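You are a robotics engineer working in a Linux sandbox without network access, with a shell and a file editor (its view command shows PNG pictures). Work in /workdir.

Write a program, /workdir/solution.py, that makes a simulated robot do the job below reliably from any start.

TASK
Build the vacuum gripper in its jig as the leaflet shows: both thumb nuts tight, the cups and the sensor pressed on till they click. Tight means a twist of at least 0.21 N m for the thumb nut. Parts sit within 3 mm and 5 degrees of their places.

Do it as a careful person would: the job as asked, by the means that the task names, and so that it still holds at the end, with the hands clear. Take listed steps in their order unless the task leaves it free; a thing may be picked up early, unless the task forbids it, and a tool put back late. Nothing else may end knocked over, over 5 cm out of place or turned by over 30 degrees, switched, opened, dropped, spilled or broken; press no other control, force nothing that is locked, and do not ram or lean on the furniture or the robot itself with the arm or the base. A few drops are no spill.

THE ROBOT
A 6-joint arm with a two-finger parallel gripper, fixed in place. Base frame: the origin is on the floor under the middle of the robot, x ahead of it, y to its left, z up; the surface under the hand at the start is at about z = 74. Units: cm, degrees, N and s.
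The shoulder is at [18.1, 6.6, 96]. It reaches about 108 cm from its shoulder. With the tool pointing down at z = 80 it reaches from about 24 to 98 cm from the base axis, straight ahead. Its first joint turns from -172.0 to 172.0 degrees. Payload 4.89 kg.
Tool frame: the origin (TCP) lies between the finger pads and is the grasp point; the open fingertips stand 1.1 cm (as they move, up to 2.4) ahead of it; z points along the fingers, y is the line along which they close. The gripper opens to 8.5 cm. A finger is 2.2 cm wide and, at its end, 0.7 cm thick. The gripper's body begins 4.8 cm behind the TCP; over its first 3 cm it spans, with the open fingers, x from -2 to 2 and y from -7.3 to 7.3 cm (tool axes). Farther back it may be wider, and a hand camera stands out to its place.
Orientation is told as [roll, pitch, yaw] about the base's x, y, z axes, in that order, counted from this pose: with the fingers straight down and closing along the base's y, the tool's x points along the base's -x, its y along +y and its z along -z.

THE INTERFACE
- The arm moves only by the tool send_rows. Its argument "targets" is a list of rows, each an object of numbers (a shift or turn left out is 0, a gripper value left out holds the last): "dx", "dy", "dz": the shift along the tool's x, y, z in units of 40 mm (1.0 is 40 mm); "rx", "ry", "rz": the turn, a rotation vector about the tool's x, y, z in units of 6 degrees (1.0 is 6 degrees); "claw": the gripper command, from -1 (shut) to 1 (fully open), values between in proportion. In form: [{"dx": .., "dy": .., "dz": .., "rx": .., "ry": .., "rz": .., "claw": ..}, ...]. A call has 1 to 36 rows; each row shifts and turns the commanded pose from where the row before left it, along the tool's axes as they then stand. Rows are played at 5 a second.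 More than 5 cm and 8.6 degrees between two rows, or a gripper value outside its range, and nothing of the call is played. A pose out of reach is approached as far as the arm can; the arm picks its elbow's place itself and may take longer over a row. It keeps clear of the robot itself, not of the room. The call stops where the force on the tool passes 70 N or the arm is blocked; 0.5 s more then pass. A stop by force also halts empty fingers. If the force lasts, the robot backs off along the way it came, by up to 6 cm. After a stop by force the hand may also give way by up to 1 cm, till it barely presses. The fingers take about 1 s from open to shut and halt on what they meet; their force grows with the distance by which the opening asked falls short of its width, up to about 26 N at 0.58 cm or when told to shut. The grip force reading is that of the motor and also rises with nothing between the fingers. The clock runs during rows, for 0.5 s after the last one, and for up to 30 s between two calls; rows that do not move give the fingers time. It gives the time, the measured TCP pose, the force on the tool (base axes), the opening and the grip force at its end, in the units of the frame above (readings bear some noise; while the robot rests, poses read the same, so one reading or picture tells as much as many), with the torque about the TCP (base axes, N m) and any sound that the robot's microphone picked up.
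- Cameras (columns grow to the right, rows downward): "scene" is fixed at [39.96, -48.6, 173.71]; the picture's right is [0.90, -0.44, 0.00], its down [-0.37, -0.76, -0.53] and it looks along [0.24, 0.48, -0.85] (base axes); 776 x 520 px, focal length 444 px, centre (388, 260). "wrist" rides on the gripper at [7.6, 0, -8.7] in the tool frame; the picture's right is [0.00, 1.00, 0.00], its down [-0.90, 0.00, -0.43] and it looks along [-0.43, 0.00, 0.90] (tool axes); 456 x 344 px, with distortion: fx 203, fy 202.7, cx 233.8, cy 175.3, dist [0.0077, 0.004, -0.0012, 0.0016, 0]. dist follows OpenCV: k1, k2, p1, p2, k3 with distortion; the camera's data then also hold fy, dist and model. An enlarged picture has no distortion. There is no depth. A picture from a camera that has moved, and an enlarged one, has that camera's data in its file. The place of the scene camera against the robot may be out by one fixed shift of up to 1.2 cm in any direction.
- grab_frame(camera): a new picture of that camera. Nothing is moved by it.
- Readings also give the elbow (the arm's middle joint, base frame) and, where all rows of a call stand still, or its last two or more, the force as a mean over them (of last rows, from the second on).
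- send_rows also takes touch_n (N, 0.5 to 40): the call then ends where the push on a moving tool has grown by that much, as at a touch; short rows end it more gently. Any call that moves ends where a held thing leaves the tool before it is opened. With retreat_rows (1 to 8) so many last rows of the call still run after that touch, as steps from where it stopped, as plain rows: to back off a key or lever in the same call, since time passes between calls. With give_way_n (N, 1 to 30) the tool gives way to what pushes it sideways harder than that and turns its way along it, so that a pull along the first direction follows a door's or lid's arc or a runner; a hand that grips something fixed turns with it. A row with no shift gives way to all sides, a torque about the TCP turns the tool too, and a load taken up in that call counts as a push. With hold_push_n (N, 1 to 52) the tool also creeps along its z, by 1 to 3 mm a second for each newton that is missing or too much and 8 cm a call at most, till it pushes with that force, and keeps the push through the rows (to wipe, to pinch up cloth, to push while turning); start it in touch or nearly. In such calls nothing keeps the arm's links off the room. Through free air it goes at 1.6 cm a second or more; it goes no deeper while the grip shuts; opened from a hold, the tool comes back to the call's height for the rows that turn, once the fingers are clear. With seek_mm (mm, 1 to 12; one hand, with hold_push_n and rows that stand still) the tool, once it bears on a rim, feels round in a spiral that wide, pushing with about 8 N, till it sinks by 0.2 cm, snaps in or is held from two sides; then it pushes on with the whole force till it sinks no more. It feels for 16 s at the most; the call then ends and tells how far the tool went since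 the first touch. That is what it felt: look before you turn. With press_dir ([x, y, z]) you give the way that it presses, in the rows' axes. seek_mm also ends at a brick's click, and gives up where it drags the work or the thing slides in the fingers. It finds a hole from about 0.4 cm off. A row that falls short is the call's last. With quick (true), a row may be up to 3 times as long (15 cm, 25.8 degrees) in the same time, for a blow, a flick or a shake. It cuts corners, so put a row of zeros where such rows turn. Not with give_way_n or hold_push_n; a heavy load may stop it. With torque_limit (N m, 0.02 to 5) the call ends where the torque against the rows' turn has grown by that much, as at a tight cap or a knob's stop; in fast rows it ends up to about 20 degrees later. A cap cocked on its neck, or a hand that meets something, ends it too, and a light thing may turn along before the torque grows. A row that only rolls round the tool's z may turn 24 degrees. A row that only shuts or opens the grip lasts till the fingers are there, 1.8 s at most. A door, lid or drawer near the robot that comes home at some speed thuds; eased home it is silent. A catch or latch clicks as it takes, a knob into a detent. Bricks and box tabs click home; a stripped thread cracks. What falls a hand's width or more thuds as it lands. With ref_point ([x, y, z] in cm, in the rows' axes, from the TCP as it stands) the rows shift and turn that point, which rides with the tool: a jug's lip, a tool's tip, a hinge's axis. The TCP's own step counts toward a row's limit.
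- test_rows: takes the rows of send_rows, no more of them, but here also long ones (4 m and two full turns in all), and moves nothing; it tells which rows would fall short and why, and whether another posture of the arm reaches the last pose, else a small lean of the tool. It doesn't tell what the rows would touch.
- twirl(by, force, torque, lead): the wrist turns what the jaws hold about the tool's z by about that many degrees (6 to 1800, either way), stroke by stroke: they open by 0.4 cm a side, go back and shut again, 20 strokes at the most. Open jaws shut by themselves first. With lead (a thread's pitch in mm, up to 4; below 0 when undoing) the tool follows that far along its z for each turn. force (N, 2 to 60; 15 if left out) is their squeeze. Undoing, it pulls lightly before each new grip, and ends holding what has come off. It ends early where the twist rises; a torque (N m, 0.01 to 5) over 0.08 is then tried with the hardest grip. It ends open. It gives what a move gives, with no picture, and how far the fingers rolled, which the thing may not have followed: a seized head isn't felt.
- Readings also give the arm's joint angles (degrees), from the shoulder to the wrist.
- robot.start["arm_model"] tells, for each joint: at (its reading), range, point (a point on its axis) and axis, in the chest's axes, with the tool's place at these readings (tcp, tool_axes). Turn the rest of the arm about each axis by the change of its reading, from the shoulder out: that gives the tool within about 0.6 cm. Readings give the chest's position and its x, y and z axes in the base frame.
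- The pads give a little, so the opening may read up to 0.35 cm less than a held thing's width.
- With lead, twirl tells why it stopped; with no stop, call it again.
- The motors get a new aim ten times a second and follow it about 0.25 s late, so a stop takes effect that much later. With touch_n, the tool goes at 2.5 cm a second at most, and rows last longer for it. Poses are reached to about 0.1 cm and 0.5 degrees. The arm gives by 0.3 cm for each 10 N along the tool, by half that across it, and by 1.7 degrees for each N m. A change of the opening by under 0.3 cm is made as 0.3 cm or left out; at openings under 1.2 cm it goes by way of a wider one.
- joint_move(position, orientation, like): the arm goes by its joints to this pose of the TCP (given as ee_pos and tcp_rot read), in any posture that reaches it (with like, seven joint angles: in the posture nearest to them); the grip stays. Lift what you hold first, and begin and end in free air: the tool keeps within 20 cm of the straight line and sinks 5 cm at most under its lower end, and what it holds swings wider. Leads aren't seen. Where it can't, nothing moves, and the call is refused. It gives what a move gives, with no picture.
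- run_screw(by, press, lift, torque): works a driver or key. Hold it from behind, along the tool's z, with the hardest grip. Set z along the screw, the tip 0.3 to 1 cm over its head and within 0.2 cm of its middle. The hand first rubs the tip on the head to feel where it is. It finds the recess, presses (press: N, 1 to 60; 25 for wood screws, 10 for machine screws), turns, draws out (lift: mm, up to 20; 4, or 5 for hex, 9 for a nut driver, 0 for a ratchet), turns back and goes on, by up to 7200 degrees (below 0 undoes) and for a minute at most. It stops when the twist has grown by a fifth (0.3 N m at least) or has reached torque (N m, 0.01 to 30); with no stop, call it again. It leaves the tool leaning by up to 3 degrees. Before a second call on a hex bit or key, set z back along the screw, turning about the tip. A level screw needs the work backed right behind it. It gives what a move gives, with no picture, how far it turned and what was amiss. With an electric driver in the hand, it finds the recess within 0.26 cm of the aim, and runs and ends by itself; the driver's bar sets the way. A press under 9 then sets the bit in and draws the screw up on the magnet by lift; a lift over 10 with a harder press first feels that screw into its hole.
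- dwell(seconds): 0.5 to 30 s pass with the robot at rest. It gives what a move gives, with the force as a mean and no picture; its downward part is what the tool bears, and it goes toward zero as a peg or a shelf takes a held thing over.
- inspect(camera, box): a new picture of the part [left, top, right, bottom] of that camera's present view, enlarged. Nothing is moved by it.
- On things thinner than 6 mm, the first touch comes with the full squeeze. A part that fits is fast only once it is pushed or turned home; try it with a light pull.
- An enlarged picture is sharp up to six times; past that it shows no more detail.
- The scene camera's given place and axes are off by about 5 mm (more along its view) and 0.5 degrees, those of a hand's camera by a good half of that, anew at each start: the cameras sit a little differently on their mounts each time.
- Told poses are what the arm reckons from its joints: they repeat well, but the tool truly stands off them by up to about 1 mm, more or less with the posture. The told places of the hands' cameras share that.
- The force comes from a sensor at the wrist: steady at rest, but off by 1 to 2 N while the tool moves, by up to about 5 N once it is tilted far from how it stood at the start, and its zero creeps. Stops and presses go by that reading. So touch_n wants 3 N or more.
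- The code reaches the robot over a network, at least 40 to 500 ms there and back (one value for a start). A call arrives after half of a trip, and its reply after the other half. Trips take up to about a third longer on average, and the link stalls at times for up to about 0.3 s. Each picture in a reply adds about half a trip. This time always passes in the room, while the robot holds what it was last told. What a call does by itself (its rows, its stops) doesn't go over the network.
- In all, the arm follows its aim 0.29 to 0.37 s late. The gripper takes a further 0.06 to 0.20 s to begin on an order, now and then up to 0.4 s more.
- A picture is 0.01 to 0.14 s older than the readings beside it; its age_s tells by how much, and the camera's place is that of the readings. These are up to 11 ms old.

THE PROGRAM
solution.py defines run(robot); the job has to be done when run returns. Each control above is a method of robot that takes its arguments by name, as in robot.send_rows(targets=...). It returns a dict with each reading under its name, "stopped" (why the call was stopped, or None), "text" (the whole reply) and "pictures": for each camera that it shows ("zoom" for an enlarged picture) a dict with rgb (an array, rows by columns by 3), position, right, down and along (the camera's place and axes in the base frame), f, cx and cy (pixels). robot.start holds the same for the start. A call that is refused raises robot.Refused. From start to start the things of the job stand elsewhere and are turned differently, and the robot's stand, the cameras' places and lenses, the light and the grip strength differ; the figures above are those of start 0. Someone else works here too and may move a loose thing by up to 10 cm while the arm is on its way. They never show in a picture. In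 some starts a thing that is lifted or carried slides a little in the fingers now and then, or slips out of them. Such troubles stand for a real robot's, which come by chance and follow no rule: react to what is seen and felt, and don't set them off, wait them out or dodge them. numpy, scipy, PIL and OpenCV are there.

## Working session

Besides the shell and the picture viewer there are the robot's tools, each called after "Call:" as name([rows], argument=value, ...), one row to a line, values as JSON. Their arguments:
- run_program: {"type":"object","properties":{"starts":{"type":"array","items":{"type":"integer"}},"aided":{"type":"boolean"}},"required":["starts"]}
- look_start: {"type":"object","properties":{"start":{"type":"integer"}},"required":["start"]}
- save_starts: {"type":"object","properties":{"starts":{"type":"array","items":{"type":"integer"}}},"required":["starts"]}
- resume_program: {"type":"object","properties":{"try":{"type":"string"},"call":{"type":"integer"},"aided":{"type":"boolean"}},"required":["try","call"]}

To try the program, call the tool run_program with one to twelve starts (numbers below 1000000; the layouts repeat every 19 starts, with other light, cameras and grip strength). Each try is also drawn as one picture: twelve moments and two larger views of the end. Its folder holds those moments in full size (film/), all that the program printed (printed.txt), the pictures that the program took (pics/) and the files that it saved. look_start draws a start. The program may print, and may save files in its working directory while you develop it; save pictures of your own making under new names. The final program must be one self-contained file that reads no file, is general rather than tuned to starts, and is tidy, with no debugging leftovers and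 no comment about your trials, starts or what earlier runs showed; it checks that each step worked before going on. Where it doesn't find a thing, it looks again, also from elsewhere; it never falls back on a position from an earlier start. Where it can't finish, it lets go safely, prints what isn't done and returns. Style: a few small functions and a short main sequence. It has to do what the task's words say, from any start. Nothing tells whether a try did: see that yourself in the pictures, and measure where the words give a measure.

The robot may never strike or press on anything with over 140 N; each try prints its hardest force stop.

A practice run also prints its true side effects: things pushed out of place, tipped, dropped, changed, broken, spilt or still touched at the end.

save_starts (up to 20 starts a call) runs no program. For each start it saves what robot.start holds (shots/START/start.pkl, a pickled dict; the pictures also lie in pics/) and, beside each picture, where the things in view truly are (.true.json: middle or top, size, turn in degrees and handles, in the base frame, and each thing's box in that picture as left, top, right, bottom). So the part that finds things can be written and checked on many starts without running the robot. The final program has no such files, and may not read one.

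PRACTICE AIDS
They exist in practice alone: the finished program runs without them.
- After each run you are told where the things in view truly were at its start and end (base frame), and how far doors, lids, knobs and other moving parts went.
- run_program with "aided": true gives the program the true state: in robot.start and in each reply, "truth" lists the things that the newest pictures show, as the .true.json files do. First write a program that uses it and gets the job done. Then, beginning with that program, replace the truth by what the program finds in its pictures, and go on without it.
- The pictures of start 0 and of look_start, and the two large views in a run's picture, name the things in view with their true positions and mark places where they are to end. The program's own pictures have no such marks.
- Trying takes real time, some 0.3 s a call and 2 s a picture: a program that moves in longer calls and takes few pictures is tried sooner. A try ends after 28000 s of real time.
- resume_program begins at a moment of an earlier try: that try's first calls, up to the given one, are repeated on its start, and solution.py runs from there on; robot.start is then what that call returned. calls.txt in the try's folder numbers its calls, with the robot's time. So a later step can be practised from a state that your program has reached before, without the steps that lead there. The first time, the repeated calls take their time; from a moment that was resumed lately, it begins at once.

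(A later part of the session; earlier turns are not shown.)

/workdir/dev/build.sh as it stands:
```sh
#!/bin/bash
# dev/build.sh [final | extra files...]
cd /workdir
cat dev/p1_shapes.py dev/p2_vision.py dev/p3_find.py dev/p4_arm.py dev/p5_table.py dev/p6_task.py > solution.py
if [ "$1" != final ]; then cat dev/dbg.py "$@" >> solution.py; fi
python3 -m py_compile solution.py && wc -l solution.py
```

Call:
run_program(starts=[1015,143,1029,1054,1013,1008,1045,1022,1030,1006,1017,1047])

```text
start 1015: the program ran to its end; ended at 1409 s after 479 calls; force stops 0; side effects: none; picture: runs/039_start1015/film.png
truly, at the start (base frame, cm): arm flange middle [59.7, 17.5, 78.5], turned 34.0 degrees; flat gasket middle [67.6, 29.3, 75.2], turned -90.0 degrees; vacuum manifold middle [58.3, -11.1, 75.3], turned 95.0 degrees; gripper beam middle [85.4, 7.3, 74.6], turned 86.0 degrees; keeper strip middle [84.1, -28.6, 75.3], turned -93.0 degrees; ejector cartridge middle [49.7, -41.8, 75.6], turned -38.0 degrees; filter cartridge middle [57.7, -21.6, 75.6], turned -67.0 degrees; ejector cartridge middle [52.4, -15.1, 75.6], turned 21.0 degrees; cup stem middle [50.1, -3.5, 76.2], turned -71.0 degrees; cup stem middle [84.4, -11.4, 76.2], turned 18.0 degrees; cup stem middle [49.2, -20.5, 76.2], turned -86.0 degrees; cup stem middle [55.2, -37.2, 76.2], turned 46.0 degrees; thumb nut middle [60.5, 8.6, 74.7], turned 94.0 degrees; thumb nut middle [94.3, 32.1, 74.7], turned 79.0 degrees; suction cup middle [73.4, -53.0, 75.2], turned -11.0 degrees; suction cup middle [72.1, -48.1, 75.2], turned 179.0 degrees
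truly, at the end (base frame, cm): arm flange middle [72.0, -8.0, 79.5], turned 90.0 degrees; flat gasket middle [72.0, -8.1, 77.6], turned -90.0 degrees; vacuum manifold middle [72.1, -8.1, 79.0], turned 90.0 degrees; gripper beam middle [72.0, -8.1, 80.9], turned 91.0 degrees; keeper strip middle [72.0, -8.1, 81.8], turned -89.0 degrees; cup stem middle [72.2, -20.1, 82.8], turned 20.0 degrees; cup stem middle [71.9, 3.9, 82.8], turned 69.0 degrees; cup stem middle [72.1, -16.3, 82.8], turned 5.0 degrees; cup stem middle [71.9, 0.1, 82.8], turned 137.0 degrees; thumb nut middle [72.0, -11.4, 82.8], turned 142.0 degrees; thumb nut middle [72.0, -4.6, 82.8], turned 113.0 degrees; suction cup middle [72.2, -20.1, 85.4], turned -66.0 degrees; suction cup middle [72.1, -16.3, 85.4], turned -90.0 degrees; suction cup middle [71.9, 0.1, 85.4], turned -134.0 degrees; suction cup middle [71.9, 3.9, 85.4], turned 120.0 degrees; part sensor middle [72.0, -8.1, 83.2], turned -36.0 degrees
cups x [72.18 71.82] jig [72.08 71.94]
The gripper is built.

start 143: the program ran to its end; ended at 1119 s after 460 calls; force stops 0; side effects: none; picture: runs/039_start143/film.png
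truly, at the start (base frame, cm): arm flange middle [62.8, 31.8, 78.5], turned 67.0 degrees; flat gasket middle [73.0, 38.5, 75.2], turned -90.0 degrees; vacuum manifold middle [61.2, 17.5, 75.3], turned 131.0 degrees; gripper beam middle [88.3, 25.3, 74.6], turned -73.0 degrees; keeper strip middle [88.0, -20.6, 75.3], turned -91.0 degrees; ejector cartridge middle [75.8, -22.3, 75.6], turned -165.0 degrees; filter cartridge middle [56.4, -10.2, 75.6], turned -176.0 degrees; ejector cartridge middle [77.8, -15.7, 75.6], turned -142.0 degrees; cup stem middle [69.3, -15.0, 76.2], turned 154.0 degrees; cup stem middle [88.4, 0.9, 76.2], turned 70.0 degrees; cup stem middle [70.3, -7.6, 76.2], turned 36.0 degrees; cup stem middle [74.1, -40.8, 76.2], turned -176.0 degrees; thumb nut middle [86.7, 7.8, 74.7], turned 31.0 degrees; thumb nut middle [70.1, 48.5, 74.7], turned -84.0 degrees; suction cup middle [58.9, 5.8, 75.2], turned 177.0 degrees; suction cup middle [56.5, -20.0, 75.2], turned -142.0 degrees
truly, at the end (base frame, cm): arm flange middle [77.0, 2.0, 79.5], turned 90.0 degrees; flat gasket middle [77.0, 2.0, 77.6], turned -90.0 degrees; vacuum manifold middle [77.0, 2.0, 79.0], turned 90.0 degrees; gripper beam middle [77.0, 2.0, 80.9], turned -90.0 degrees; keeper strip middle [77.0, 2.0, 81.8], turned -91.0 degrees; cup stem middle [76.9, -10.0, 82.8], turned -117.0 degrees; cup stem middle [77.0, -6.1, 82.8], turned 161.0 degrees; cup stem middle [77.0, 14.0, 82.8], turned 124.0 degrees; cup stem middle [77.0, 10.2, 82.8], turned -87.0 degrees; thumb nut middle [77.0, 5.4, 82.8], turned 72.0 degrees; thumb nut middle [77.0, -1.4, 82.8], turned -29.0 degrees; suction cup middle [77.0, 14.0, 85.4], turned -93.0 degrees; suction cup middle [77.0, 10.2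, 85.4], turned -53.0 degrees; suction cup middle [76.9, -10.0, 85.4], turned 91.0 degrees; suction cup middle [77.0, -6.1, 85.4], turned 71.0 degrees; part sensor middle [77.0, 2.0, 83.2], turned -12.0 degrees
cups x [76.9  77.01] jig [77.06 76.96]
cups x [76.96 76.94] jig [77.05 76.91]
The gripper is built.

start 1029: the program ran to its end; ended at 1227 s after 494 calls; force stops 0; side effects: none; picture: runs/039_start1029/film.png
truly, at the start (base frame, cm): arm flange middle [77.7, 42.9, 78.5], turned 19.0 degrees; flat gasket middle [68.0, 28.5, 75.2], turned -90.0 degrees; vacuum manifold middle [44.7, 11.3, 75.3], turned -110.0 degrees; gripper beam middle [91.9, 21.5, 74.6], turned -106.0 degrees; keeper strip middle [83.6, -28.2, 75.3], turned -81.0 degrees; ejector cartridge middle [52.9, -9.1, 75.6], turned -90.0 degrees; filter cartridge middle [61.8, -45.6, 75.6], turned 84.0 degrees; ejector cartridge middle [55.6, -35.1, 75.6], turned -120.0 degrees; cup stem middle [73.9, -55.5, 76.2], turned 96.0 degrees; cup stem middle [57.7, -47.5, 76.2], turned 133.0 degrees; cup stem middle [72.1, -41.6, 76.2], turned -80.0 degrees; cup stem middle [57.0, -30.0, 76.2], turned -18.0 degrees; thumb nut middle [62.4, 0.5, 74.7], turned -109.0 degrees; thumb nut middle [52.7, 1.7, 74.7], turned -126.0 degrees; suction cup middle [44.5, -33.7, 75.2], turned -70.0 degrees; suction cup middle [60.1, -17.8, 75.2], turned -24.0 degrees
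truly, at the end (base frame, cm): arm flange middle [72.0, -8.0, 79.5], turned 90.0 degrees; flat gasket middle [72.0, -8.0, 77.6], turned -90.0 degrees; vacuum manifold middle [72.0, -8.0, 79.0], turned -90.0 degrees; gripper beam middle [72.0, -8.0, 80.9], turned -90.0 degrees; keeper strip middle [72.0, -8.0, 81.8], turned -90.0 degrees; cup stem middle [71.9, -16.3, 82.8], turned -173.0 degrees; cup stem middle [72.0, 0.2, 82.8], turned -137.0 degrees; cup stem middle [71.9, -20.0, 82.8], turned 71.0 degrees; thumb nut middle [72.0, -4.6, 82.8], turned -67.0 degrees; thumb nut middle [72.0, -11.4, 82.8], turned -72.0 degrees; suction cup middle [71.9, -16.3, 85.4], turned 20.0 degrees; suction cup middle [72.0, 0.2, 85.4], turned 66.0 degrees; suction cup middle [72.1, 3.9, 85.4], turned 100.0 degrees; suction cup middle [71.9, -20.0, 85.4], turned -76.0 degrees; part sensor middle [72.0, -8.0, 83.2], turned -103.0 degrees; leaflet middle [98.8, -18.0, 87.3], turned -90.0 degrees
Trying again: the flange slipped.
Trying again: the keeper slipped.
Trying again: the nut is not where it was.
cups x [71.93 72.12] jig [72.03 72.05]
The gripper is built.

start 1054: the program ran to its end; ended at 1191 s after 496 calls; force stops 0; side effects: none; picture: runs/039_start1054/film.png
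truly, at the start (base frame, cm): arm flange middle [58.1, 2.6, 78.5], turned -39.0 degrees; flat gasket middle [68.1, 28.0, 75.2], turned -87.0 degrees; vacuum manifold middle [87.7, 34.1, 75.3], turned 145.0 degrees; gripper beam middle [79.0, 8.1, 74.6], turned -59.0 degrees; keeper strip middle [83.8, -28.7, 75.3], turned -91.0 degrees; ejector cartridge middle [61.2, -19.6, 75.6], turned -154.0 degrees; filter cartridge middle [62.4, -27.3, 75.6], turned -23.0 degrees; ejector cartridge middle [59.7, -42.2, 75.6], turned 57.0 degrees; cup stem middle [56.1, -28.3, 76.2], turned -112.0 degrees; cup stem middle [93.2, -38.8, 76.2], turned -111.0 degrees; cup stem middle [56.1, -12.1, 76.2], turned -46.0 degrees; cup stem middle [53.9, -18.7, 76.2], turned 109.0 degrees; thumb nut middle [62.9, 16.8, 74.7], turned 72.0 degrees; thumb nut middle [56.4, 22.8, 74.7], turned 141.0 degrees; suction cup middle [62.5, -10.2, 75.2], turned -44.0 degrees; suction cup middle [70.1, -53.8, 75.2], turned -45.0 degrees
truly, at the end (base frame, cm): arm flange middle [72.0, -8.0, 79.5], turned -90.0 degrees; flat gasket middle [72.0, -8.0, 77.6], turned -90.0 degrees; vacuum manifold middle [72.0, -7.9, 79.0], turned 91.0 degrees; gripper beam middle [72.0, -8.0, 80.9], turned -89.0 degrees; keeper strip middle [72.0, -8.0, 81.8], turned -90.0 degrees; cup stem middle [72.1, -20.0, 82.8], turned -21.0 degrees; cup stem middle [71.9, 4.0, 82.8], turned -20.0 degrees; cup stem middle [72.1, -16.2, 82.8], turned 46.0 degrees; cup stem middle [71.8, 0.2, 82.8], turned -74.0 degrees; thumb nut middle [72.0, -11.4, 82.8], turned 115.0 degrees; thumb nut middle [72.0, -4.6, 82.8], turned -129.0 degrees; suction cup middle [72.1, -16.2, 85.4], turned 58.0 degrees; suction cup middle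 [71.9, 4.0, 85.4], turned 45.0 degrees; suction cup middle [71.8, 0.2, 85.4], turned -112.0 degrees; suction cup middle [72.1, -20.0, 85.4], turned -167.0 degrees; part sensor middle [72.0, -8.0, 83.2], turned 96.0 degrees
Trying again: the stem slipped.
Trying again: the nut slipped.
cups x [72.19 71.77] jig [71.95 71.92]
cups x [72.07 71.81] jig [71.96 71.93]
The gripper is built.

start 1013: the program ran to its end; ended at 1314 s after 536 calls; force stops 0; side effects: none; picture: runs/039_start1013/film.png
truly, at the start (base frame, cm): arm flange middle [72.8, 8.6, 78.5], turned -119.0 degrees; flat gasket middle [78.0, 33.5, 75.2], turned -90.0 degrees; vacuum manifold middle [68.6, 20.8, 75.3], turned 145.0 degrees; gripper beam middle [89.5, 18.3, 74.6], turned -78.0 degrees; keeper strip middle [94.9, -23.8, 75.3], turned -96.0 degrees; ejector cartridge middle [69.2, -12.0, 75.6], turned 103.0 degrees; filter cartridge middle [64.5, -24.7, 75.6], turned 31.0 degrees; ejector cartridge middle [59.8, -21.2, 75.6], turned 25.0 degrees; cup stem middle [75.9, -28.9, 76.2], turned 15.0 degrees; cup stem middle [71.1, -20.2, 76.2], turned 166.0 degrees; cup stem middle [62.3, -13.3, 76.2], turned 154.0 degrees; cup stem middle [79.3, -43.6, 76.2], turned -162.0 degrees; thumb nut middle [81.0, 46.9, 74.7], turned 79.0 degrees; thumb nut middle [79.1, 22.7, 74.7], turned -45.0 degrees; suction cup middle [64.9, -6.3, 75.2], turned -135.0 degrees; suction cup middle [64.3, -0.7, 75.2], turned -78.0 degrees
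truly, at the end (base frame, cm): arm flange middle [82.0, -3.0, 79.5], turned -90.0 degrees; flat gasket middle [82.0, -3.0, 77.6], turned -90.0 degrees; vacuum manifold middle [82.0, -3.0, 79.0], turned 90.0 degrees; gripper beam middle [82.0, -3.1, 80.9], turned -89.0 degrees; keeper strip middle [82.0, -3.0, 81.8], turned -90.0 degrees; cup stem middle [81.9, 8.9, 82.8], turned 106.0 degrees; cup stem middle [82.1, -11.2, 82.8], turned -102.0 degrees; cup stem middle [82.1, -15.0, 82.8], turned -115.0 degrees; cup stem middle [81.9, 5.1, 82.8], turned -72.0 degrees; thumb nut middle [82.0, -6.4, 82.8], turned 123.0 degrees; thumb nut middle [82.0, 0.4, 82.8], turned 5.0 degrees; suction cup middle [82.1, -11.2, 85.4], turned 161.0 degrees; suction cup middle [81.9, 5.1, 85.4], turned 13.0 degrees; suction cup middle [81.9, 8.9, 85.4], turned 31.0 degrees; suction cup middle [82.1, -15.0, 85.4], turned 70.0 degrees; part sensor middle [82.0, -3.0, 83.2], turned 95.0 degrees
Trying again: the keeper slipped.
Trying again: the fingers missed the nut.
Trying again: the sensor slipped.
cups x [82.25 81.73] jig [82.09 81.9 ]
cups x [82.21 81.72] jig [82.08 81.89]
cups x [82.21 81.72] jig [82.08 81.87]
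The gripper is built.

start 1008: the program ran to its end; ended at 1080 s after 484 calls; force stops 0; side effects: none; picture: runs/039_start1008/film.png
truly, at the start (base frame, cm): arm flange middle [49.3, -2.0, 78.5], turned 131.0 degrees; flat gasket middle [67.9, 37.9, 75.2], turned -89.0 degrees; vacuum manifold middle [64.3, 24.1, 75.3], turned -4.0 degrees; gripper beam middle [82.2, 21.3, 74.6], turned -93.0 degrees; keeper strip middle [83.0, -18.5, 75.3], turned -90.0 degrees; ejector cartridge middle [41.6, -10.1, 75.6], turned -5.0 degrees; filter cartridge middle [78.5, -17.1, 75.6], turned 96.0 degrees; ejector cartridge middle [68.3, -27.5, 75.9], turned -40.0 degrees; cup stem middle [54.0, -12.5, 76.2], turned 124.0 degrees; cup stem middle [75.9, -46.2, 76.2], turned -77.0 degrees; cup stem middle [60.7, 9.9, 76.2], turned -168.0 degrees; cup stem middle [56.2, -16.6, 76.2], turned -116.0 degrees; thumb nut middle [74.3, 28.5, 74.7], turned 155.0 degrees; thumb nut middle [73.4, 47.2, 74.7], turned -3.0 degrees; suction cup middle [51.0, -25.5, 75.2], turned 112.0 degrees; suction cup middle [63.3, -27.3, 75.2], turned -103.0 degrees
truly, at the end (base frame, cm): arm flange middle [72.0, 2.0, 79.5], turned 90.0 degrees; flat gasket middle [72.0, 2.0, 77.6], turned -90.0 degrees; vacuum manifold middle [72.0, 1.9, 79.0], turned 90.0 degrees; gripper beam middle [72.1, 2.0, 80.9], turned -90.0 degrees; keeper strip middle [72.0, 1.9, 81.8], turned -91.0 degrees; cup stem middle [72.2, 14.0, 82.8], turned -144.0 degrees; cup stem middle [72.0, -10.0, 82.8], turned 10.0 degrees; cup stem middle [72.0, -6.2, 82.8], turned -79.0 degrees; cup stem middle [72.1, 10.2, 82.8], turned 169.0 degrees; thumb nut middle [72.0, -1.4, 82.8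], turned -154.0 degrees; thumb nut middle [72.0, 5.4, 82.8], turned 45.0 degrees; suction cup middle [72.0, -6.2, 85.4], turned -158.0 degrees; suction cup middle [72.1, 10.2, 85.4], turned -13.0 degrees; suction cup middle [72.0, -10.0, 85.4], turned 16.0 degrees; suction cup middle [72.2, 14.0, 85.4], turned 7.0 degrees; part sensor middle [72.0, 1.9, 83.2], turned 14.0 degrees
Trying again: the cup has slid in the fingers.
cups x [71.97 72.1 ] jig [72.   71.98]
The gripper is built.

start 1045: the program ran to its end; ended at 1353 s after 617 calls; force stops 0; side effects: none; picture: runs/039_start1045/film.png
truly, at the start (base frame, cm): arm flange middle [83.0, 53.1, 78.5], turned -57.0 degrees; flat gasket middle [67.8, 38.2, 75.2], turned -91.0 degrees; vacuum manifold middle [50.3, 39.9, 75.3], turned 9.0 degrees; gripper beam middle [82.1, 23.9, 74.6], turned -76.0 degrees; keeper strip middle [86.1, -20.0, 75.0], turned -96.0 degrees; ejector cartridge middle [55.8, -23.6, 75.6], turned -86.0 degrees; filter cartridge middle [78.6, -30.4, 75.6], turned 50.0 degrees; ejector cartridge middle [71.3, -43.1, 75.6], turned -24.0 degrees; cup stem middle [58.5, -17.6, 76.2], turned 134.0 degrees; cup stem middle [49.9, -3.8, 76.2], turned 125.0 degrees; cup stem middle [58.9, -2.5, 76.2], turned 120.0 degrees; cup stem middle [64.5, -16.4, 76.2], turned 166.0 degrees; thumb nut middle [61.1, 29.5, 74.7], turned 34.0 degrees; thumb nut middle [94.8, 30.2, 74.7], turned -153.0 degrees; suction cup middle [57.4, 6.9, 75.2], turned -80.0 degrees; suction cup middle [54.6, -9.7, 75.2], turned 81.0 degrees
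truly, at the end (base frame, cm): arm flange middle [72.0, 2.0, 79.5], turned -90.0 degrees; vacuum manifold middle [72.0, 2.0, 79.0], turned 90.0 degrees; gripper beam middle [72.0, 2.0, 80.9], turned -90.0 degrees; keeper strip middle [72.0, 2.0, 81.8], turned -90.0 degrees; cup stem middle [72.0, -6.2, 82.8], turned -135.0 degrees; cup stem middle [72.0, 10.2, 82.8], turned -146.0 degrees; cup stem middle [72.0, 14.0, 82.8], turned 91.0 degrees; thumb nut middle [72.0, -1.4, 82.8], turned 26.0 degrees; thumb nut middle [72.0, 5.4, 82.8], turned -111.0 degrees; suction cup middle [72.0, -6.2, 85.4], turned 11.0 degrees; suction cup middle [72.0, -10.0, 85.4], turned 171.0 degrees; suction cup middle [72.0, 14.0, 85.4], turned -55.0 degrees; suction cup middle [72.0, 10.2, 85.4], turned -166.0 degrees; part sensor middle [72.0, 2.0, 83.2], turned -162.0 degrees; leaflet middle [101.3, 2.9, 87.3], turned -90.0 degrees
Trying again: the gasket slipped.
Trying again: the ejector slipped.
Trying again: the ejector slipped.
Trying again: the nut slipped.
Trying again: the cup slipped.
cups x [71.98 72.01] jig [72.01 72.01]
The gripper is built.

start 1022: the program ran to its end; ended at 1270 s after 523 calls; force stops 0; side effects: none; picture: runs/039_start1022/film.png
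truly, at the start (base frame, cm): arm flange middle [60.7, 30.4, 78.5], turned -109.0 degrees; flat gasket middle [73.3, 34.1, 75.2], turned -97.0 degrees; vacuum manifold middle [64.0, 18.0, 75.3], turned 170.0 degrees; gripper beam middle [87.3, 19.1, 74.6], turned -84.0 degrees; keeper strip middle [89.4, -22.2, 75.3], turned -93.0 degrees; ejector cartridge middle [86.7, -45.0, 75.6], turned 115.0 degrees; filter cartridge middle [69.8, -20.0, 75.6], turned 57.0 degrees; ejector cartridge middle [85.6, -3.1, 75.6], turned 159.0 degrees; cup stem middle [66.3, -1.5, 76.2], turned -43.0 degrees; cup stem middle [65.1, -18.7, 76.2], turned -21.0 degrees; cup stem middle [74.7, -44.5, 76.2], turned 156.0 degrees; cup stem middle [68.5, -6.4, 76.2], turned -174.0 degrees; thumb nut middle [64.9, 4.5, 74.7], turned 148.0 degrees; thumb nut middle [97.4, 28.7, 74.7], turned 88.0 degrees; suction cup middle [67.5, -31.4, 75.2], turned 55.0 degrees; suction cup middle [51.7, -21.9, 75.2], turned -64.0 degrees
truly, at the end (base frame, cm): arm flange middle [77.0, -3.0, 79.5], turned -90.0 degrees; flat gasket middle [77.0, -3.0, 77.6], turned -91.0 degrees; vacuum manifold middle [77.1, -3.0, 79.0], turned -91.0 degrees; gripper beam middle [77.0, -3.0, 80.9], turned -90.0 degrees; keeper strip middle [77.0, -3.0, 81.8], turned -90.0 degrees; cup stem middle [77.0, 5.2, 82.8], turned -118.0 degrees; cup stem middle [77.0, -15.0, 82.8], turned 69.0 degrees; cup stem middle [77.0, -11.2, 82.8], turned -114.0 degrees; cup stem middle [77.1, 9.0, 82.8], turned -85.0 degrees; thumb nut middle [77.0, -6.4, 82.8], turned 168.0 degrees; thumb nut middle [77.0, 0.4, 82.8], turned 138.0 degrees; suction cup middle [77.0, 5.2, 85.4], turned -5.0 degrees; suction cup middle [77.0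, -11.2, 85.4], turned 26.0 degrees; suction cup middle [77.1, 9.0, 85.4], turned 103.0 degrees; suction cup middle [77.0, -15.0, 85.4], turned 62.0 degrees; part sensor middle [77.0, -3.0, 83.2], turned -177.0 degrees
Trying again: the beam does not go in.
cups x [77.   77.05] jig [77.06 76.99]
The gripper is built.

start 1030: the program ran to its end; ended at 1723 s after 655 calls; force stops 0; side effects: none; picture: runs/039_start1030/film.png
truly, at the start (base frame, cm): arm flange middle [63.8, 5.3, 78.5], turned 8.0 degrees; flat gasket middle [73.2, 48.3, 75.2], turned -93.0 degrees; vacuum manifold middle [51.5, 10.6, 75.3], turned -78.0 degrees; gripper beam middle [86.4, 37.6, 74.6], turned -175.0 degrees; keeper strip middle [89.8, -9.7, 75.3], turned -89.0 degrees; ejector cartridge middle [61.0, -26.7, 75.6], turned -106.0 degrees; filter cartridge middle [85.5, -1.4, 75.6], turned 70.0 degrees; ejector cartridge middle [85.5, 22.6, 75.6], turned -141.0 degrees; cup stem middle [91.7, 7.5, 76.2], turned -163.0 degrees; cup stem middle [67.1, -8.0, 76.2], turned 168.0 degrees; cup stem middle [58.0, -8.6, 76.2], turned -4.0 degrees; cup stem middle [59.8, -20.8, 76.2], turned 105.0 degrees; thumb nut middle [82.6, 49.5, 74.7], turned -171.0 degrees; thumb nut middle [62.6, 39.2, 74.7], turned 34.0 degrees; suction cup middle [65.6, -24.8, 75.2], turned -71.0 degrees; suction cup middle [53.4, -0.4, 75.2], turned -2.0 degrees
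truly, at the end (base frame, cm): arm flange middle [77.0, 12.0, 79.5], turned 90.0 degrees; flat gasket middle [77.0, 11.9, 77.6], turned -89.0 degrees; vacuum manifold middle [77.0, 12.0, 79.0], turned -89.0 degrees; gripper beam middle [77.0, 12.0, 80.9], turned -89.0 degrees; keeper strip middle [77.0, 12.0, 81.8], turned -89.0 degrees; cup stem middle [77.0, 20.2, 82.8], turned -92.0 degrees; cup stem middle [77.2, 3.8, 82.8], turned -100.0 degrees; cup stem middle [76.9, 24.0, 82.8], turned -159.0 degrees; thumb nut middle [77.0, 8.6, 82.8], turned -115.0 degrees; thumb nut middle [77.0, 15.4, 82.8], turned 114.0 degrees; suction cup middle [77.2, 3.8, 85.4], turned 19.0 degrees; suction cup middle [77.2, 0.0, 85.4], turned 88.0 degrees; suction cup middle [77.0, 20.2, 85.4], turned 58.0 degrees; suction cup middle [76.9, 24.0, 85.4], turned -128.0 degrees; part sensor middle [77.0, 12.0, 83.2], turned 148.0 degrees; leaflet middle [105.8, 11.5, 87.3], turned -91.0 degrees
Trying again: the stem slipped.
Trying again: the stem slipped.
Trying again: the nut slipped.
Trying again: the cup has slid in the fingers.
Trying again: the cup slipped.
Trying again: the cup slipped.
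Trying again: the cup slipped.
Trying again: there is no clear way.
cups x [77.26 76.99] jig [77.13 77.11]
The gripper is built.

start 1006: the program ran to its end; ended at 1130 s after 490 calls; force stops 0; side effects: none; picture: runs/039_start1006/film.png
truly, at the start (base frame, cm): arm flange middle [70.8, 55.0, 78.5], turned -163.0 degrees; flat gasket middle [73.3, 42.8, 75.2], turned -86.0 degrees; vacuum manifold middle [52.5, 20.3, 75.3], turned 93.0 degrees; gripper beam middle [83.0, 38.8, 74.6], turned 96.0 degrees; keeper strip middle [86.6, -19.5, 75.3], turned -95.0 degrees; ejector cartridge middle [94.7, -21.9, 75.6], turned -91.0 degrees; filter cartridge middle [68.1, -31.5, 75.6], turned -16.0 degrees; ejector cartridge middle [83.8, -37.6, 75.6], turned 52.0 degrees; cup stem middle [60.7, 23.0, 76.2], turned -75.0 degrees; cup stem middle [91.1, 4.9, 76.2], turned -147.0 degrees; cup stem middle [67.9, -6.6, 76.2], turned -32.0 degrees; cup stem middle [57.2, -6.4, 76.2], turned 97.0 degrees; thumb nut middle [101.7, 32.9, 74.7], turned -119.0 degrees; thumb nut middle [65.8, 25.4, 74.7], turned -29.0 degrees; suction cup middle [69.0, -13.7, 75.2], turned -177.0 degrees; suction cup middle [64.1, 7.9, 75.2], turned -140.0 degrees
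truly, at the end (base frame, cm): arm flange middle [77.0, 7.0, 79.5], turned -90.0 degrees; flat gasket middle [77.0, 7.1, 77.6], turned -91.0 degrees; vacuum manifold middle [77.0, 7.0, 79.0], turned 90.0 degrees; gripper beam middle [77.0, 7.1, 80.9], turned 90.0 degrees; keeper strip middle [77.0, 7.1, 81.8], turned -90.0 degrees; cup stem middle [76.9, -5.0, 82.8], turned 13.0 degrees; cup stem middle [77.0, -1.1, 82.8], turned -57.0 degrees; cup stem middle [76.9, 15.3, 82.8], turned 59.0 degrees; cup stem middle [77.0, 19.0, 82.8], turned -173.0 degrees; thumb nut middle [77.0, 10.4, 82.8], turned -91.0 degrees; thumb nut middle [77.0, 3.6, 82.8], turned 26.0 degrees; suction cup middle [77.0, -1.1, 85.4], turned -87.0 degrees; suction cup middle [76.9, 15.3, 85.4], turned -51.0 degrees; suction cup middle [76.9, -5.0, 85.4], turned -138.0 degrees; suction cup middle [77.0, 19.0, 85.4], turned 61.0 degrees; part sensor middle [77.0, 7.1, 83.2], turned 97.0 degrees
Trying again: the flange slipped.
cups x [76.88 77.08] jig [76.93 77.09]
The gripper is built.

start 1017: the program ran to its end; ended at 1125 s after 464 calls; force stops 0; side effects: none; picture: runs/039_start1017/film.png
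truly, at the start (base frame, cm): arm flange middle [62.8, 31.8, 78.5], turned 67.0 degrees; flat gasket middle [73.0, 38.5, 75.2], turned -90.0 degrees; vacuum manifold middle [61.2, 17.5, 75.3], turned 131.0 degrees; gripper beam middle [88.3, 25.3, 74.6], turned -73.0 degrees; keeper strip middle [88.0, -20.7, 75.3], turned -91.0 degrees; ejector cartridge middle [75.8, -22.4, 75.6], turned -165.0 degrees; filter cartridge middle [56.4, -10.2, 75.6], turned -176.0 degrees; ejector cartridge middle [77.8, -15.7, 75.6], turned -142.0 degrees; cup stem middle [69.3, -15.0, 76.2], turned 154.0 degrees; cup stem middle [88.4, 0.9, 76.2], turned 70.0 degrees; cup stem middle [70.3, -7.6, 76.2], turned 36.0 degrees; cup stem middle [74.1, -40.8, 76.2], turned -176.0 degrees; thumb nut middle [86.7, 7.8, 74.7], turned 31.0 degrees; thumb nut middle [70.1, 48.5, 74.7], turned -84.0 degrees; suction cup middle [58.9, 5.8, 75.2], turned 177.0 degrees; suction cup middle [56.5, -20.0, 75.2], turned -142.0 degrees
truly, at the end (base frame, cm): arm flange middle [77.0, 2.0, 79.5], turned 90.0 degrees; flat gasket middle [77.1, 2.0, 77.6], turned -89.0 degrees; vacuum manifold middle [77.0, 1.9, 79.0], turned 90.0 degrees; gripper beam middle [77.0, 1.9, 80.9], turned -90.0 degrees; keeper strip middle [77.0, 1.9, 81.8], turned -90.0 degrees; cup stem middle [77.0, 10.1, 82.8], turned -115.0 degrees; cup stem middle [77.0, -10.1, 82.8], turned 161.0 degrees; cup stem middle [76.9, 13.9, 82.8], turned 126.0 degrees; cup stem middle [77.1, -6.3, 82.8], turned -84.0 degrees; thumb nut middle [77.0, 5.4, 82.8], turned 69.0 degrees; thumb nut middle [77.0, -1.4, 82.8], turned -27.0 degrees; suction cup middle [76.9, 13.9, 85.4], turned -93.0 degrees; suction cup middle [77.1, -6.3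, 85.4], turned -52.0 degrees; suction cup middle [77.0, -10.1, 85.4], turned 91.0 degrees; suction cup middle [77.0, 10.1, 85.4], turned 71.0 degrees; part sensor middle [77.0, 1.9, 83.2], turned -11.0 degrees
Trying again: the fingers met something at the beam.
cups x [77.02 76.78] jig [76.94 76.9 ]
The gripper is built.

start 1047: the program ran to its end; ended at 1075 s after 448 calls; force stops 0; side effects: none; picture: runs/039_start1047/film.png
truly, at the start (base frame, cm): arm flange middle [53.0, -1.5, 78.5], turned 167.0 degrees; flat gasket middle [63.0, 18.5, 75.2], turned -90.0 degrees; vacuum manifold middle [67.6, 4.7, 75.3], turned -41.0 degrees; gripper beam middle [79.4, 8.9, 74.6], turned 92.0 degrees; keeper strip middle [80.0, -38.4, 75.3], turned -87.0 degrees; ejector cartridge middle [57.8, -34.9, 75.6], turned 23.0 degrees; filter cartridge middle [73.4, -27.0, 75.6], turned 135.0 degrees; ejector cartridge middle [46.7, -36.8, 75.6], turned -47.0 degrees; cup stem middle [46.5, -41.3, 76.2], turned -68.0 degrees; cup stem middle [59.3, -65.2, 76.2], turned -88.0 degrees; cup stem middle [82.5, -20.3, 76.2], turned -45.0 degrees; cup stem middle [45.6, -20.1, 76.2], turned 37.0 degrees; thumb nut middle [82.4, 29.2, 74.7], turned -57.0 degrees; thumb nut middle [67.9, 29.3, 74.7], turned 140.0 degrees; suction cup middle [74.4, -62.7, 75.2], turned 35.0 degrees; suction cup middle [57.5, -12.2, 75.2], turned -63.0 degrees
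truly, at the end (base frame, cm): arm flange middle [67.0, -18.0, 79.5], turned 90.0 degrees; flat gasket middle [67.0, -18.1, 77.6], turned -91.0 degrees; vacuum manifold middle [67.1, -18.0, 79.0], turned -90.0 degrees; gripper beam middle [67.0, -18.0, 80.9], turned 90.0 degrees; keeper strip middle [67.0, -18.0, 81.8], turned -90.0 degrees; cup stem middle [67.1, -30.0, 82.8], turned 22.0 degrees; cup stem middle [66.9, -6.0, 82.8], turned 3.0 degrees; cup stem middle [67.0, -9.8, 82.8], turned 45.0 degrees; cup stem middle [67.1, -26.2, 82.8], turned 128.0 degrees; thumb nut middle [67.0, -14.6, 82.8], turned -15.0 degrees; thumb nut middle [67.0, -21.4, 82.8], turned -168.0 degrees; suction cup middle [66.9, -6.0, 85.4], turned 125.0 degrees; suction cup middle [67.0, -9.8, 85.4], turned 28.0 degrees; suction cup middle [67.1, -30.0, 85.4], turned 135.0 degrees; suction cup middle [67.1, -26.2, 85.4], turned 87.0 degrees; part sensor middle [67.0, -18.0, 83.2], turned -38.0 degrees
cups x [67.02 66.93] jig [66.95 67.  ]
The gripper is built.
```

```bash
cd /workdir && dev/build.sh final && cp solution.py bak/clean_v7.py && dev/build.sh && mkdir -p bak/v7 && cp dev/p*.py bak/v7/; cat dev/story.sh; grep -n '!!' runs/039_start{1022,1017,1013,1030}/log.txt | cut -c1-160; n=$(grep -n '!!' runs/039_start1022/log.txt | head -1 | cut -d: -f1); sed -n "$((n-48)),$((n+2))p" runs/039_start1022/log.txt | cut -c1-230
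```

```text
1632 solution.py
1714 solution.py
#!/bin/bash
# dev/story.sh run from to : compact story of takes
sed -n "$2,$3p" /workdir/runs/$1/log.txt | grep -E "< examine|fit measure|fit sight_load|< take|plan_rest|!!|is_upside_down True|DROPPED|truth|> (survey|scan_jig|make_room|lay_flat|press_top|screw_down)|< finish" | awk '
/truth/{ if (nt++<0) next; sub(/ *truth [a-z]* /,"T "); print substr($0,1,TW); next }
{sub(/^ */,""); gsub(/fit /,""); gsub(/ d \[[^]]*\] \[[^]]*\]/,""); gsub(/Setback/,""); printf "%s; ", $0} /plan_rest|!!|take True/{print ""}' TW=${4:-0} | grep -v '^$' | sed 's/-0\.0/0/g; s/ 0\.0/ 0/g; s/|0\.0/|0/g; s/< examine /E /g; s/measure [a-z]*/M/g; s/sight_load [a-z]*/L/g; s/< plan_rest/R/g; s/< take //g; s/< is_upside_down True/UPS/g' | tr -d '\r'
runs/039_start1022/log.txt:401: !! lower Setback('the beam does not go in')
runs/039_start1017/log.txt:337: !! take Setback('the fingers met something at the beam')
runs/039_start1013/log.txt:564: !! line_up Setback('the keeper slipped')
runs/039_start1013/log.txt:640: !! take Setback('the fingers missed the nut')
runs/039_start1013/log.txt:964: !! line_up Setback('the sensor slipped')
runs/039_start1030/log.txt:494: !! line_up Setback('the stem slipped')
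runs/039_start1030/log.txt:530: !! take Setback('the stem slipped')
runs/039_start1030/log.txt:773: !! line_up Setback('the nut slipped')
runs/039_start1030/log.txt:1001: !! line_up Setback('the cup has slid in the fingers')
runs/039_start1030/log.txt:1010:  !! put_down Setback('the cup slipped')
runs/039_start1030/log.txt:1086: !! take Setback('the cup slipped')
runs/039_start1030/log.txt:1089: !! recover Setback('the cup slipped')
runs/039_start1030/log.txt:1120: !! take Setback('there is no clear way')
  update d085 + beam(87.25 19.13 74.05|-0.0 0.0 96.1) m1.99 nut(97.37 28.70 74.04|-0.0 -0.0 0.0) m1.88 nut(81.22 9.62 81.56|-1.3 89.3 153.6) m1.18 - 
 < examine beam(87.25 19.13 74.05|-0.0 0.0 96.1) m1.99 
 > size_up  beam(87.25 19.13 74.05|-0.0 0.0 96.1) m1.99  t309 r535
  < plan_grasp G(87.25 19.13 76.54|0.0 -0.0 -83.9) o4.9 True s1.11
  . 166 (87.33 19.13 79.77|0.3 -0.1 -83.5) F[0.1 0.1 0. ] w4.90 t312.6 
  fit measure beam 1.00 d [0.01 0.02 0.1 ] [ 0.  -0.1  0.1] (87.23 19.14 74.14|0.0 -0.1 96.2) d086
  < plan_grasp G(87.23 19.14 76.64|0.0 -0.0 -83.8) o4.9 True s1.11
 < size_up G(87.23 19.14 76.64|0.0 -0.0 -83.8) o4.9 True s1.11
 > take  beam(87.23 19.14 74.14|0.0 -0.1 96.2) m1.99 G(87.23 19.14 76.64|0.0 -0.0 -83.8) o4.9 True s1.11 t313 r539
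  . 168 (87.18 19.11 79.79|0.0 0.3 -84.0) F[ 0.4  0.3 -0.3] w4.90 t314.3 
  . 169 (87.24 19.18 76.64|-0.0 0.2 -84.0) F[0.3 0.  0. ] w4.90 t316.5 
  . 170 (87.23 19.16 76.58|-0.1 -0.1 -83.9) F[ 0.4 -0.1 -0.1] w3.60 t318.5 
  fit sight_load beam 0.95 d [ 0.05 -0.03  0.01] [-0.   0.1 -0.1] (87.20 19.19 74.13|0.1 -0.2 96.2) d087
  . 172 (87.22 19.16 78.58|0.0 -0.1 -84.0) F[ 0.4  0.  -3. ] w3.60 t320.2 
 > line_up  beam@0 t320 r550
  . 173 (88.23 -2.86 80.57|0.0 -0.4 -89.2) F[ 0.3  0.1 -2.5] w3.60 t323.7 
  . 174 (77.11 -3.07 88.40|0.0 -0.4 -89.2) F[ 0.5  0.4 -2.6] w3.60 t326.2 
  fit sight_load beam 0.82 d [-0.   -0.    0.03] [-0.   0.1 -0. ] (77.08 -3.05 85.92|-0.0 0.1 90.9) d088
  fit sight_stack stack 0.00 d [0. 0. 0.] [-0.  0. -0.] (77.10 -2.99 74.04|-0.0 0.0 90.8) d089
  . 176 (77.08 -3.01 86.99|0.0 -0.4 -89.7) F[ 0.2 -0.1 -2.7] w3.60 t329.1 
  . 177 (77.15 -2.92 86.82|0.0 -0.4 -89.2) F[ 0.2  0.2 -2.7] w3.60 t330.1 
  . 178 (77.17 -3.08 86.86|0.0 -0.4 -89.2) F[ 0.   0.3 -2.5] w3.60 t331.2 
  . 179 (77.10 -3.02 86.97|-0.1 0.4 -89.7) F[ 0.5  0.2 -2.7] w3.60 t332.2 
  . 180 (77.18 -2.94 86.84|0.0 -0.6 -89.2) F[ 0.1  0.  -2.7] w3.60 t333.3 
 > lower  beam@0 t333 r580
  < height 4.01
  . 181 (77.16 -2.95 86.46|-0.0 -0.5 -89.2) F[-0.2  0.9 -3. ] w3.60 t334.8 ['stopped in row 4: TOUCH']
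  < height 3.63
  . 182 (77.19 -2.89 86.14|0.0 -0.9 -89.2) F[-2.1  1.4  6.2] w3.60 t336.2 
  < height 3.31
  . 183 (77.11 -2.91 86.08|-0.1 -0.8 -89.3) F[-1.3  2.2 -0.5] w3.60 t337.3 
  < height 3.25
  < height 3.25
  < height 3.25
  . 184 (77.11 -2.93 85.95|-0.2 -1.1 -89.4) F[-0.6  0.  -3.3] w3.60 t338.6 ['stopped in row 3: TOUCH']
  < height 3.12
  . 185 (77.09 -2.97 84.93|0.1 -0.7 -89.6) F[-1.4  0.4 -1.8] w3.60 t340.1 
  < height 2.10
  < height 2.10
  < height 2.10
  < height 2.10
  . 186 (77.06 -2.98 84.76|0.1 -0.7 -89.5) F[-0.3  0.  -3. ] w3.60 t341.5 ['stopped in row 4: TOUCH']
  < height 1.93
  . 187 (77.09 -2.94 84.02|0.1 -1.0 -89.6) F[-2.1  0.8  6. ] w3.60 t343.0 
  < height 1.19
  . 188 (77.09 -2.95 84.02|-0.1 -0.8 -89.6) F[-2.8  1.8  3.1] w3.60 t344.0 
  < height 1.19
  < height 1.19
 !! lower Setback('the beam does not go in')
 > recover  t344 r610
  . 189 (77.11 -3.00 88.86|0.1 -0.7 -89.4) F[ 0.4 -0.1 -2.7] w3.60 t345.9 
```

```bash
cd /workdir && sed -n "322,345p" runs/039_start1017/log.txt | cut -c1-230; echo; sed -n "622,668p" runs/039_start1013/log.txt | cut -c1-230
```

```text
 < plan_grasp G(88.37 25.27 76.52|0.0 -0.0 -72.9) o4.9 True s1.12
 > examine  beam(88.37 25.27 74.03|-0.0 -0.0 107.1) m1.78 -72.85 t270 r446
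  . 153 (88.14 25.88 96.66|-0.1 0.0 -72.9) F[-0.2 -0.5  0.8] w2.37 t275.7 
  fit examine beam 1.00 d [-0.07 -0.09  0.04] [ 0.1 -0.4 -0.1] (88.30 25.18 74.07|-0.5 -0.0 107.0) d073
  update d074 + beam(88.29 25.18 74.03|-0.0 0.0 107.0) m1.93 - 
 < examine beam(88.29 25.18 74.03|-0.0 0.0 107.0) m1.93 
 > size_up  beam(88.29 25.18 74.03|-0.0 0.0 107.0) m1.93  t276 r453
  < plan_grasp G(88.29 25.18 76.52|-0.0 -0.0 -73.0) o4.9 True s1.12
  . 155 (88.37 25.19 79.76|-0.1 -0.0 -72.7) F[-0.6  0.   0.7] w4.88 t278.4 
  fit measure beam 0.99 d [0.01 0.01 0.01] [-0.  -0.2  0.1] (88.28 25.19 74.03|-0.0 -0.2 107.1) d075
  < plan_grasp G(88.28 25.19 76.53|0.0 -0.0 -72.9) o4.9 True s1.12
 < size_up G(88.28 25.19 76.53|0.0 -0.0 -72.9) o4.9 True s1.12
 > take  beam(88.28 25.19 74.03|-0.0 -0.2 107.1) m1.93 G(88.28 25.19 76.53|0.0 -0.0 -72.9) o4.9 True s1.12 t278 r456
  . 157 (88.24 25.16 79.73|-0.1 -0.0 -72.7) F[-0.5  0.   0.4] w4.88 t280.0 
  . 158 (88.37 25.21 77.27|0.3 -0.0 -73.2) F[-1.4 -0.2  3.3] w4.88 t282.2 ['stopped in row 4: TOUCH']
 !! take Setback('the fingers met something at the beam')
 > recover  t282 r460
  . 159 (88.24 25.17 77.24|0.3 -0.0 -73.2) F[-0.4 -0.3  0.5] w6.07 t283.6 
  . 160 (88.30 25.17 82.23|0.3 -0.0 -73.2) F[-0.5 -0.2  0.3] w6.07 t285.4 
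  . 161 (88.30 25.17 90.01|0.3 -0.0 -73.2) F[-0.1 -0.2  0.5] w6.07 t287.4 
  . 162 (89.47 24.73 95.05|1.3 -3.7 0.3) F[-0.5  0.1  0.3] w8.51 t290.2 
  update d076 + beam(89.64 30.32 74.02|-0.0 0.0 107.9) m1.88 - beam(88.28 25.19 74.03|-0.0 -0.2 107.1) m1.93
 > finish_in_place  beam@0 t290 r469
  > seen_at_seat  beam@0 t290 r469

> do  nut@-3.4 t541 r864
 < plan_grasp G(78.96 22.91 76.74|0.0 -0.0 -0.0) o4.1 True s1.20
 < plan_grasp G(80.97 47.02 76.74|0.0 -0.0 -0.0) o4.1 True s1.20
 > examine  nut(78.96 22.91 74.02|-0.0 0.0 -0.0) m1.97 -0.00 t541 r864
  . 300 (80.88 22.98 87.47|-0.3 0.4 -0.2) F[0.2 0.1 0.2] w4.05 t546.6 
  update d132 + nut(79.06 22.78 74.02|0.0 -0.0 0.0) m2.01 - 
 < examine nut(79.06 22.78 74.02|0.0 -0.0 0.0) m2.01 
 > size_up  nut(79.06 22.78 74.02|0.0 -0.0 0.0) m2.01  t547 r869
  < plan_grasp G(79.06 22.78 76.74|-0.0 -0.0 0.0) o4.1 True s1.20
  . 302 (79.11 22.78 79.89|0.1 0.1 -0.2) F[0.3 0.  0. ] w4.05 t548.8 
  fit measure nut 0.91 d [-0.02 -0.02 -0.01] [-0. -0. -0.] (79.04 22.76 74.02|-0.0 -0.0 -0.0) d133
  < plan_grasp G(79.04 22.76 76.74|-0.0 -0.0 0.0) o4.1 True s1.20
 < size_up G(79.04 22.76 76.74|-0.0 -0.0 0.0) o4.1 True s1.20
 > take  nut(79.04 22.76 74.02|-0.0 -0.0 -0.0) m2.01 G(79.04 22.76 76.74|-0.0 -0.0 0.0) o4.1 True s1.20 t549 r872
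  . 304 (79.10 22.78 79.90|0.1 0.1 0.3) F[0.1 0.5 0.2] w4.05 t550.5 
  . 305 (79.03 22.72 76.81|-0.2 -0.3 0.3) F[ 0.3 -0.4  0.3] w4.05 t552.7 
  . 306 (79.03 22.71 76.80|-0.2 -0.3 -0.2) F[-0.4  0.   0.1] w0.00 t554.5 
  . 307 (79.03 22.72 76.80|-0.2 -0.3 -0.2) F[-0.3 -0.2  0.1] w4.11 t556.2 
 !! take Setback('the fingers missed the nut')
 > recover  t556 r877
  . 308 (79.03 22.72 76.80|-0.2 -0.3 -0.2) F[-0.2  0.   0.2] w5.32 t557.6 
  . 309 (79.03 22.72 81.79|-0.2 -0.4 -0.2) F[-0.4  0.1 -1. ] w5.32 t559.5 
  . 310 (79.01 22.72 89.97|-0.2 -0.3 -0.2) F[ 0.  -0.3 -0.8] w5.32 t561.6 
  . 311 (81.45 22.64 94.95|0.1 -0.0 0.3) F[-0.5  0.8 -0.8] w8.52 t563.0 
  update d134 + nut(74.78 18.59 74.02|-0.0 -0.0 0.0) m1.88 - 
 > finish_in_place  nut@-3.4 t563 r884
  > seen_at_seat  nut@-3.4 t563 r884
   . 313 (82.05 -6.66 91.07|0.1 -0.2 89.6) F[-0.3  0.  -0.4] w8.52 t566.9 
   fit sight_stack stack 0.66 d [-0.02  0.01 -0.  ] [ 0. -0. -0.] (81.94 -2.86 74.02|-0.0 -0.0 91.5) d135
   fit seen_at_seat nut 0.25 d [-0.    0.03  0.05] [-0. -0. -0.] (82.03 -6.23 82.18|-0.0 0.0 91.5) d136
   < shows_paint 0.00
   . 315 (82.00 -5.85 91.04|0.1 -0.1 -89.8) F[ 0.6 -0.1 -0.8] w8.52 t573.9 
   fit sight_stack stack 0.73 d [-0.02 -0.02  0.  ] [ 0.  -0.  -0.1] (81.92 -2.88 74.02|-0.0 -0.0 91.4) d137
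   fit seen_at_seat nut 0.22 d [ 0.01  0.05 -0.08] [-0.   0.1  0. ] (82.01 -6.24 82.05|0.1 0.0 91.4) d138
   < shows_paint 0.00
   < shows_paint 0.00
 < finish_in_place False
 < plan_grasp G(80.97 47.02 76.74|0.0 -0.0 -0.0) o4.1 True s1.20
 < plan_grasp G(74.78 18.59 76.74|0.0 -0.0 -0.0) o4.1 True s1.20
 > examine  nut(80.97 47.02 74.02|-0.0 -0.0 -0.0) m1.93 0.00 t574 r897
  . 317 (82.04 46.57 87.47|2.1 -3.5 -0.0) F[0.  0.7 0.1] w8.52 t579.9 
  update d139 + nut(80.97 46.95 74.02|0.0 -0.0 0.0) m2.10 - 
 < examine nut(80.97 46.95 74.02|0.0 -0.0 0.0) m2.10 
 > size_up  nut(80.97 46.95 74.02|0.0 -0.0 0.0) m2.10  t580 r902
  < plan_grasp G(80.97 46.95 76.74|-0.0 -0.0 0.0) o4.1 True s1.20
  . 319 (81.03 46.91 79.98|0.0 -0.2 0.0) F[-0.3  0.1 -0.2] w4.08 t582.7 
  fit measure nut 0.79 d [-0.03 -0.   -0.01] [ 0. -0. -4.] (80.93 46.95 74.02|0.0 -0.0 -4.0) d140
```

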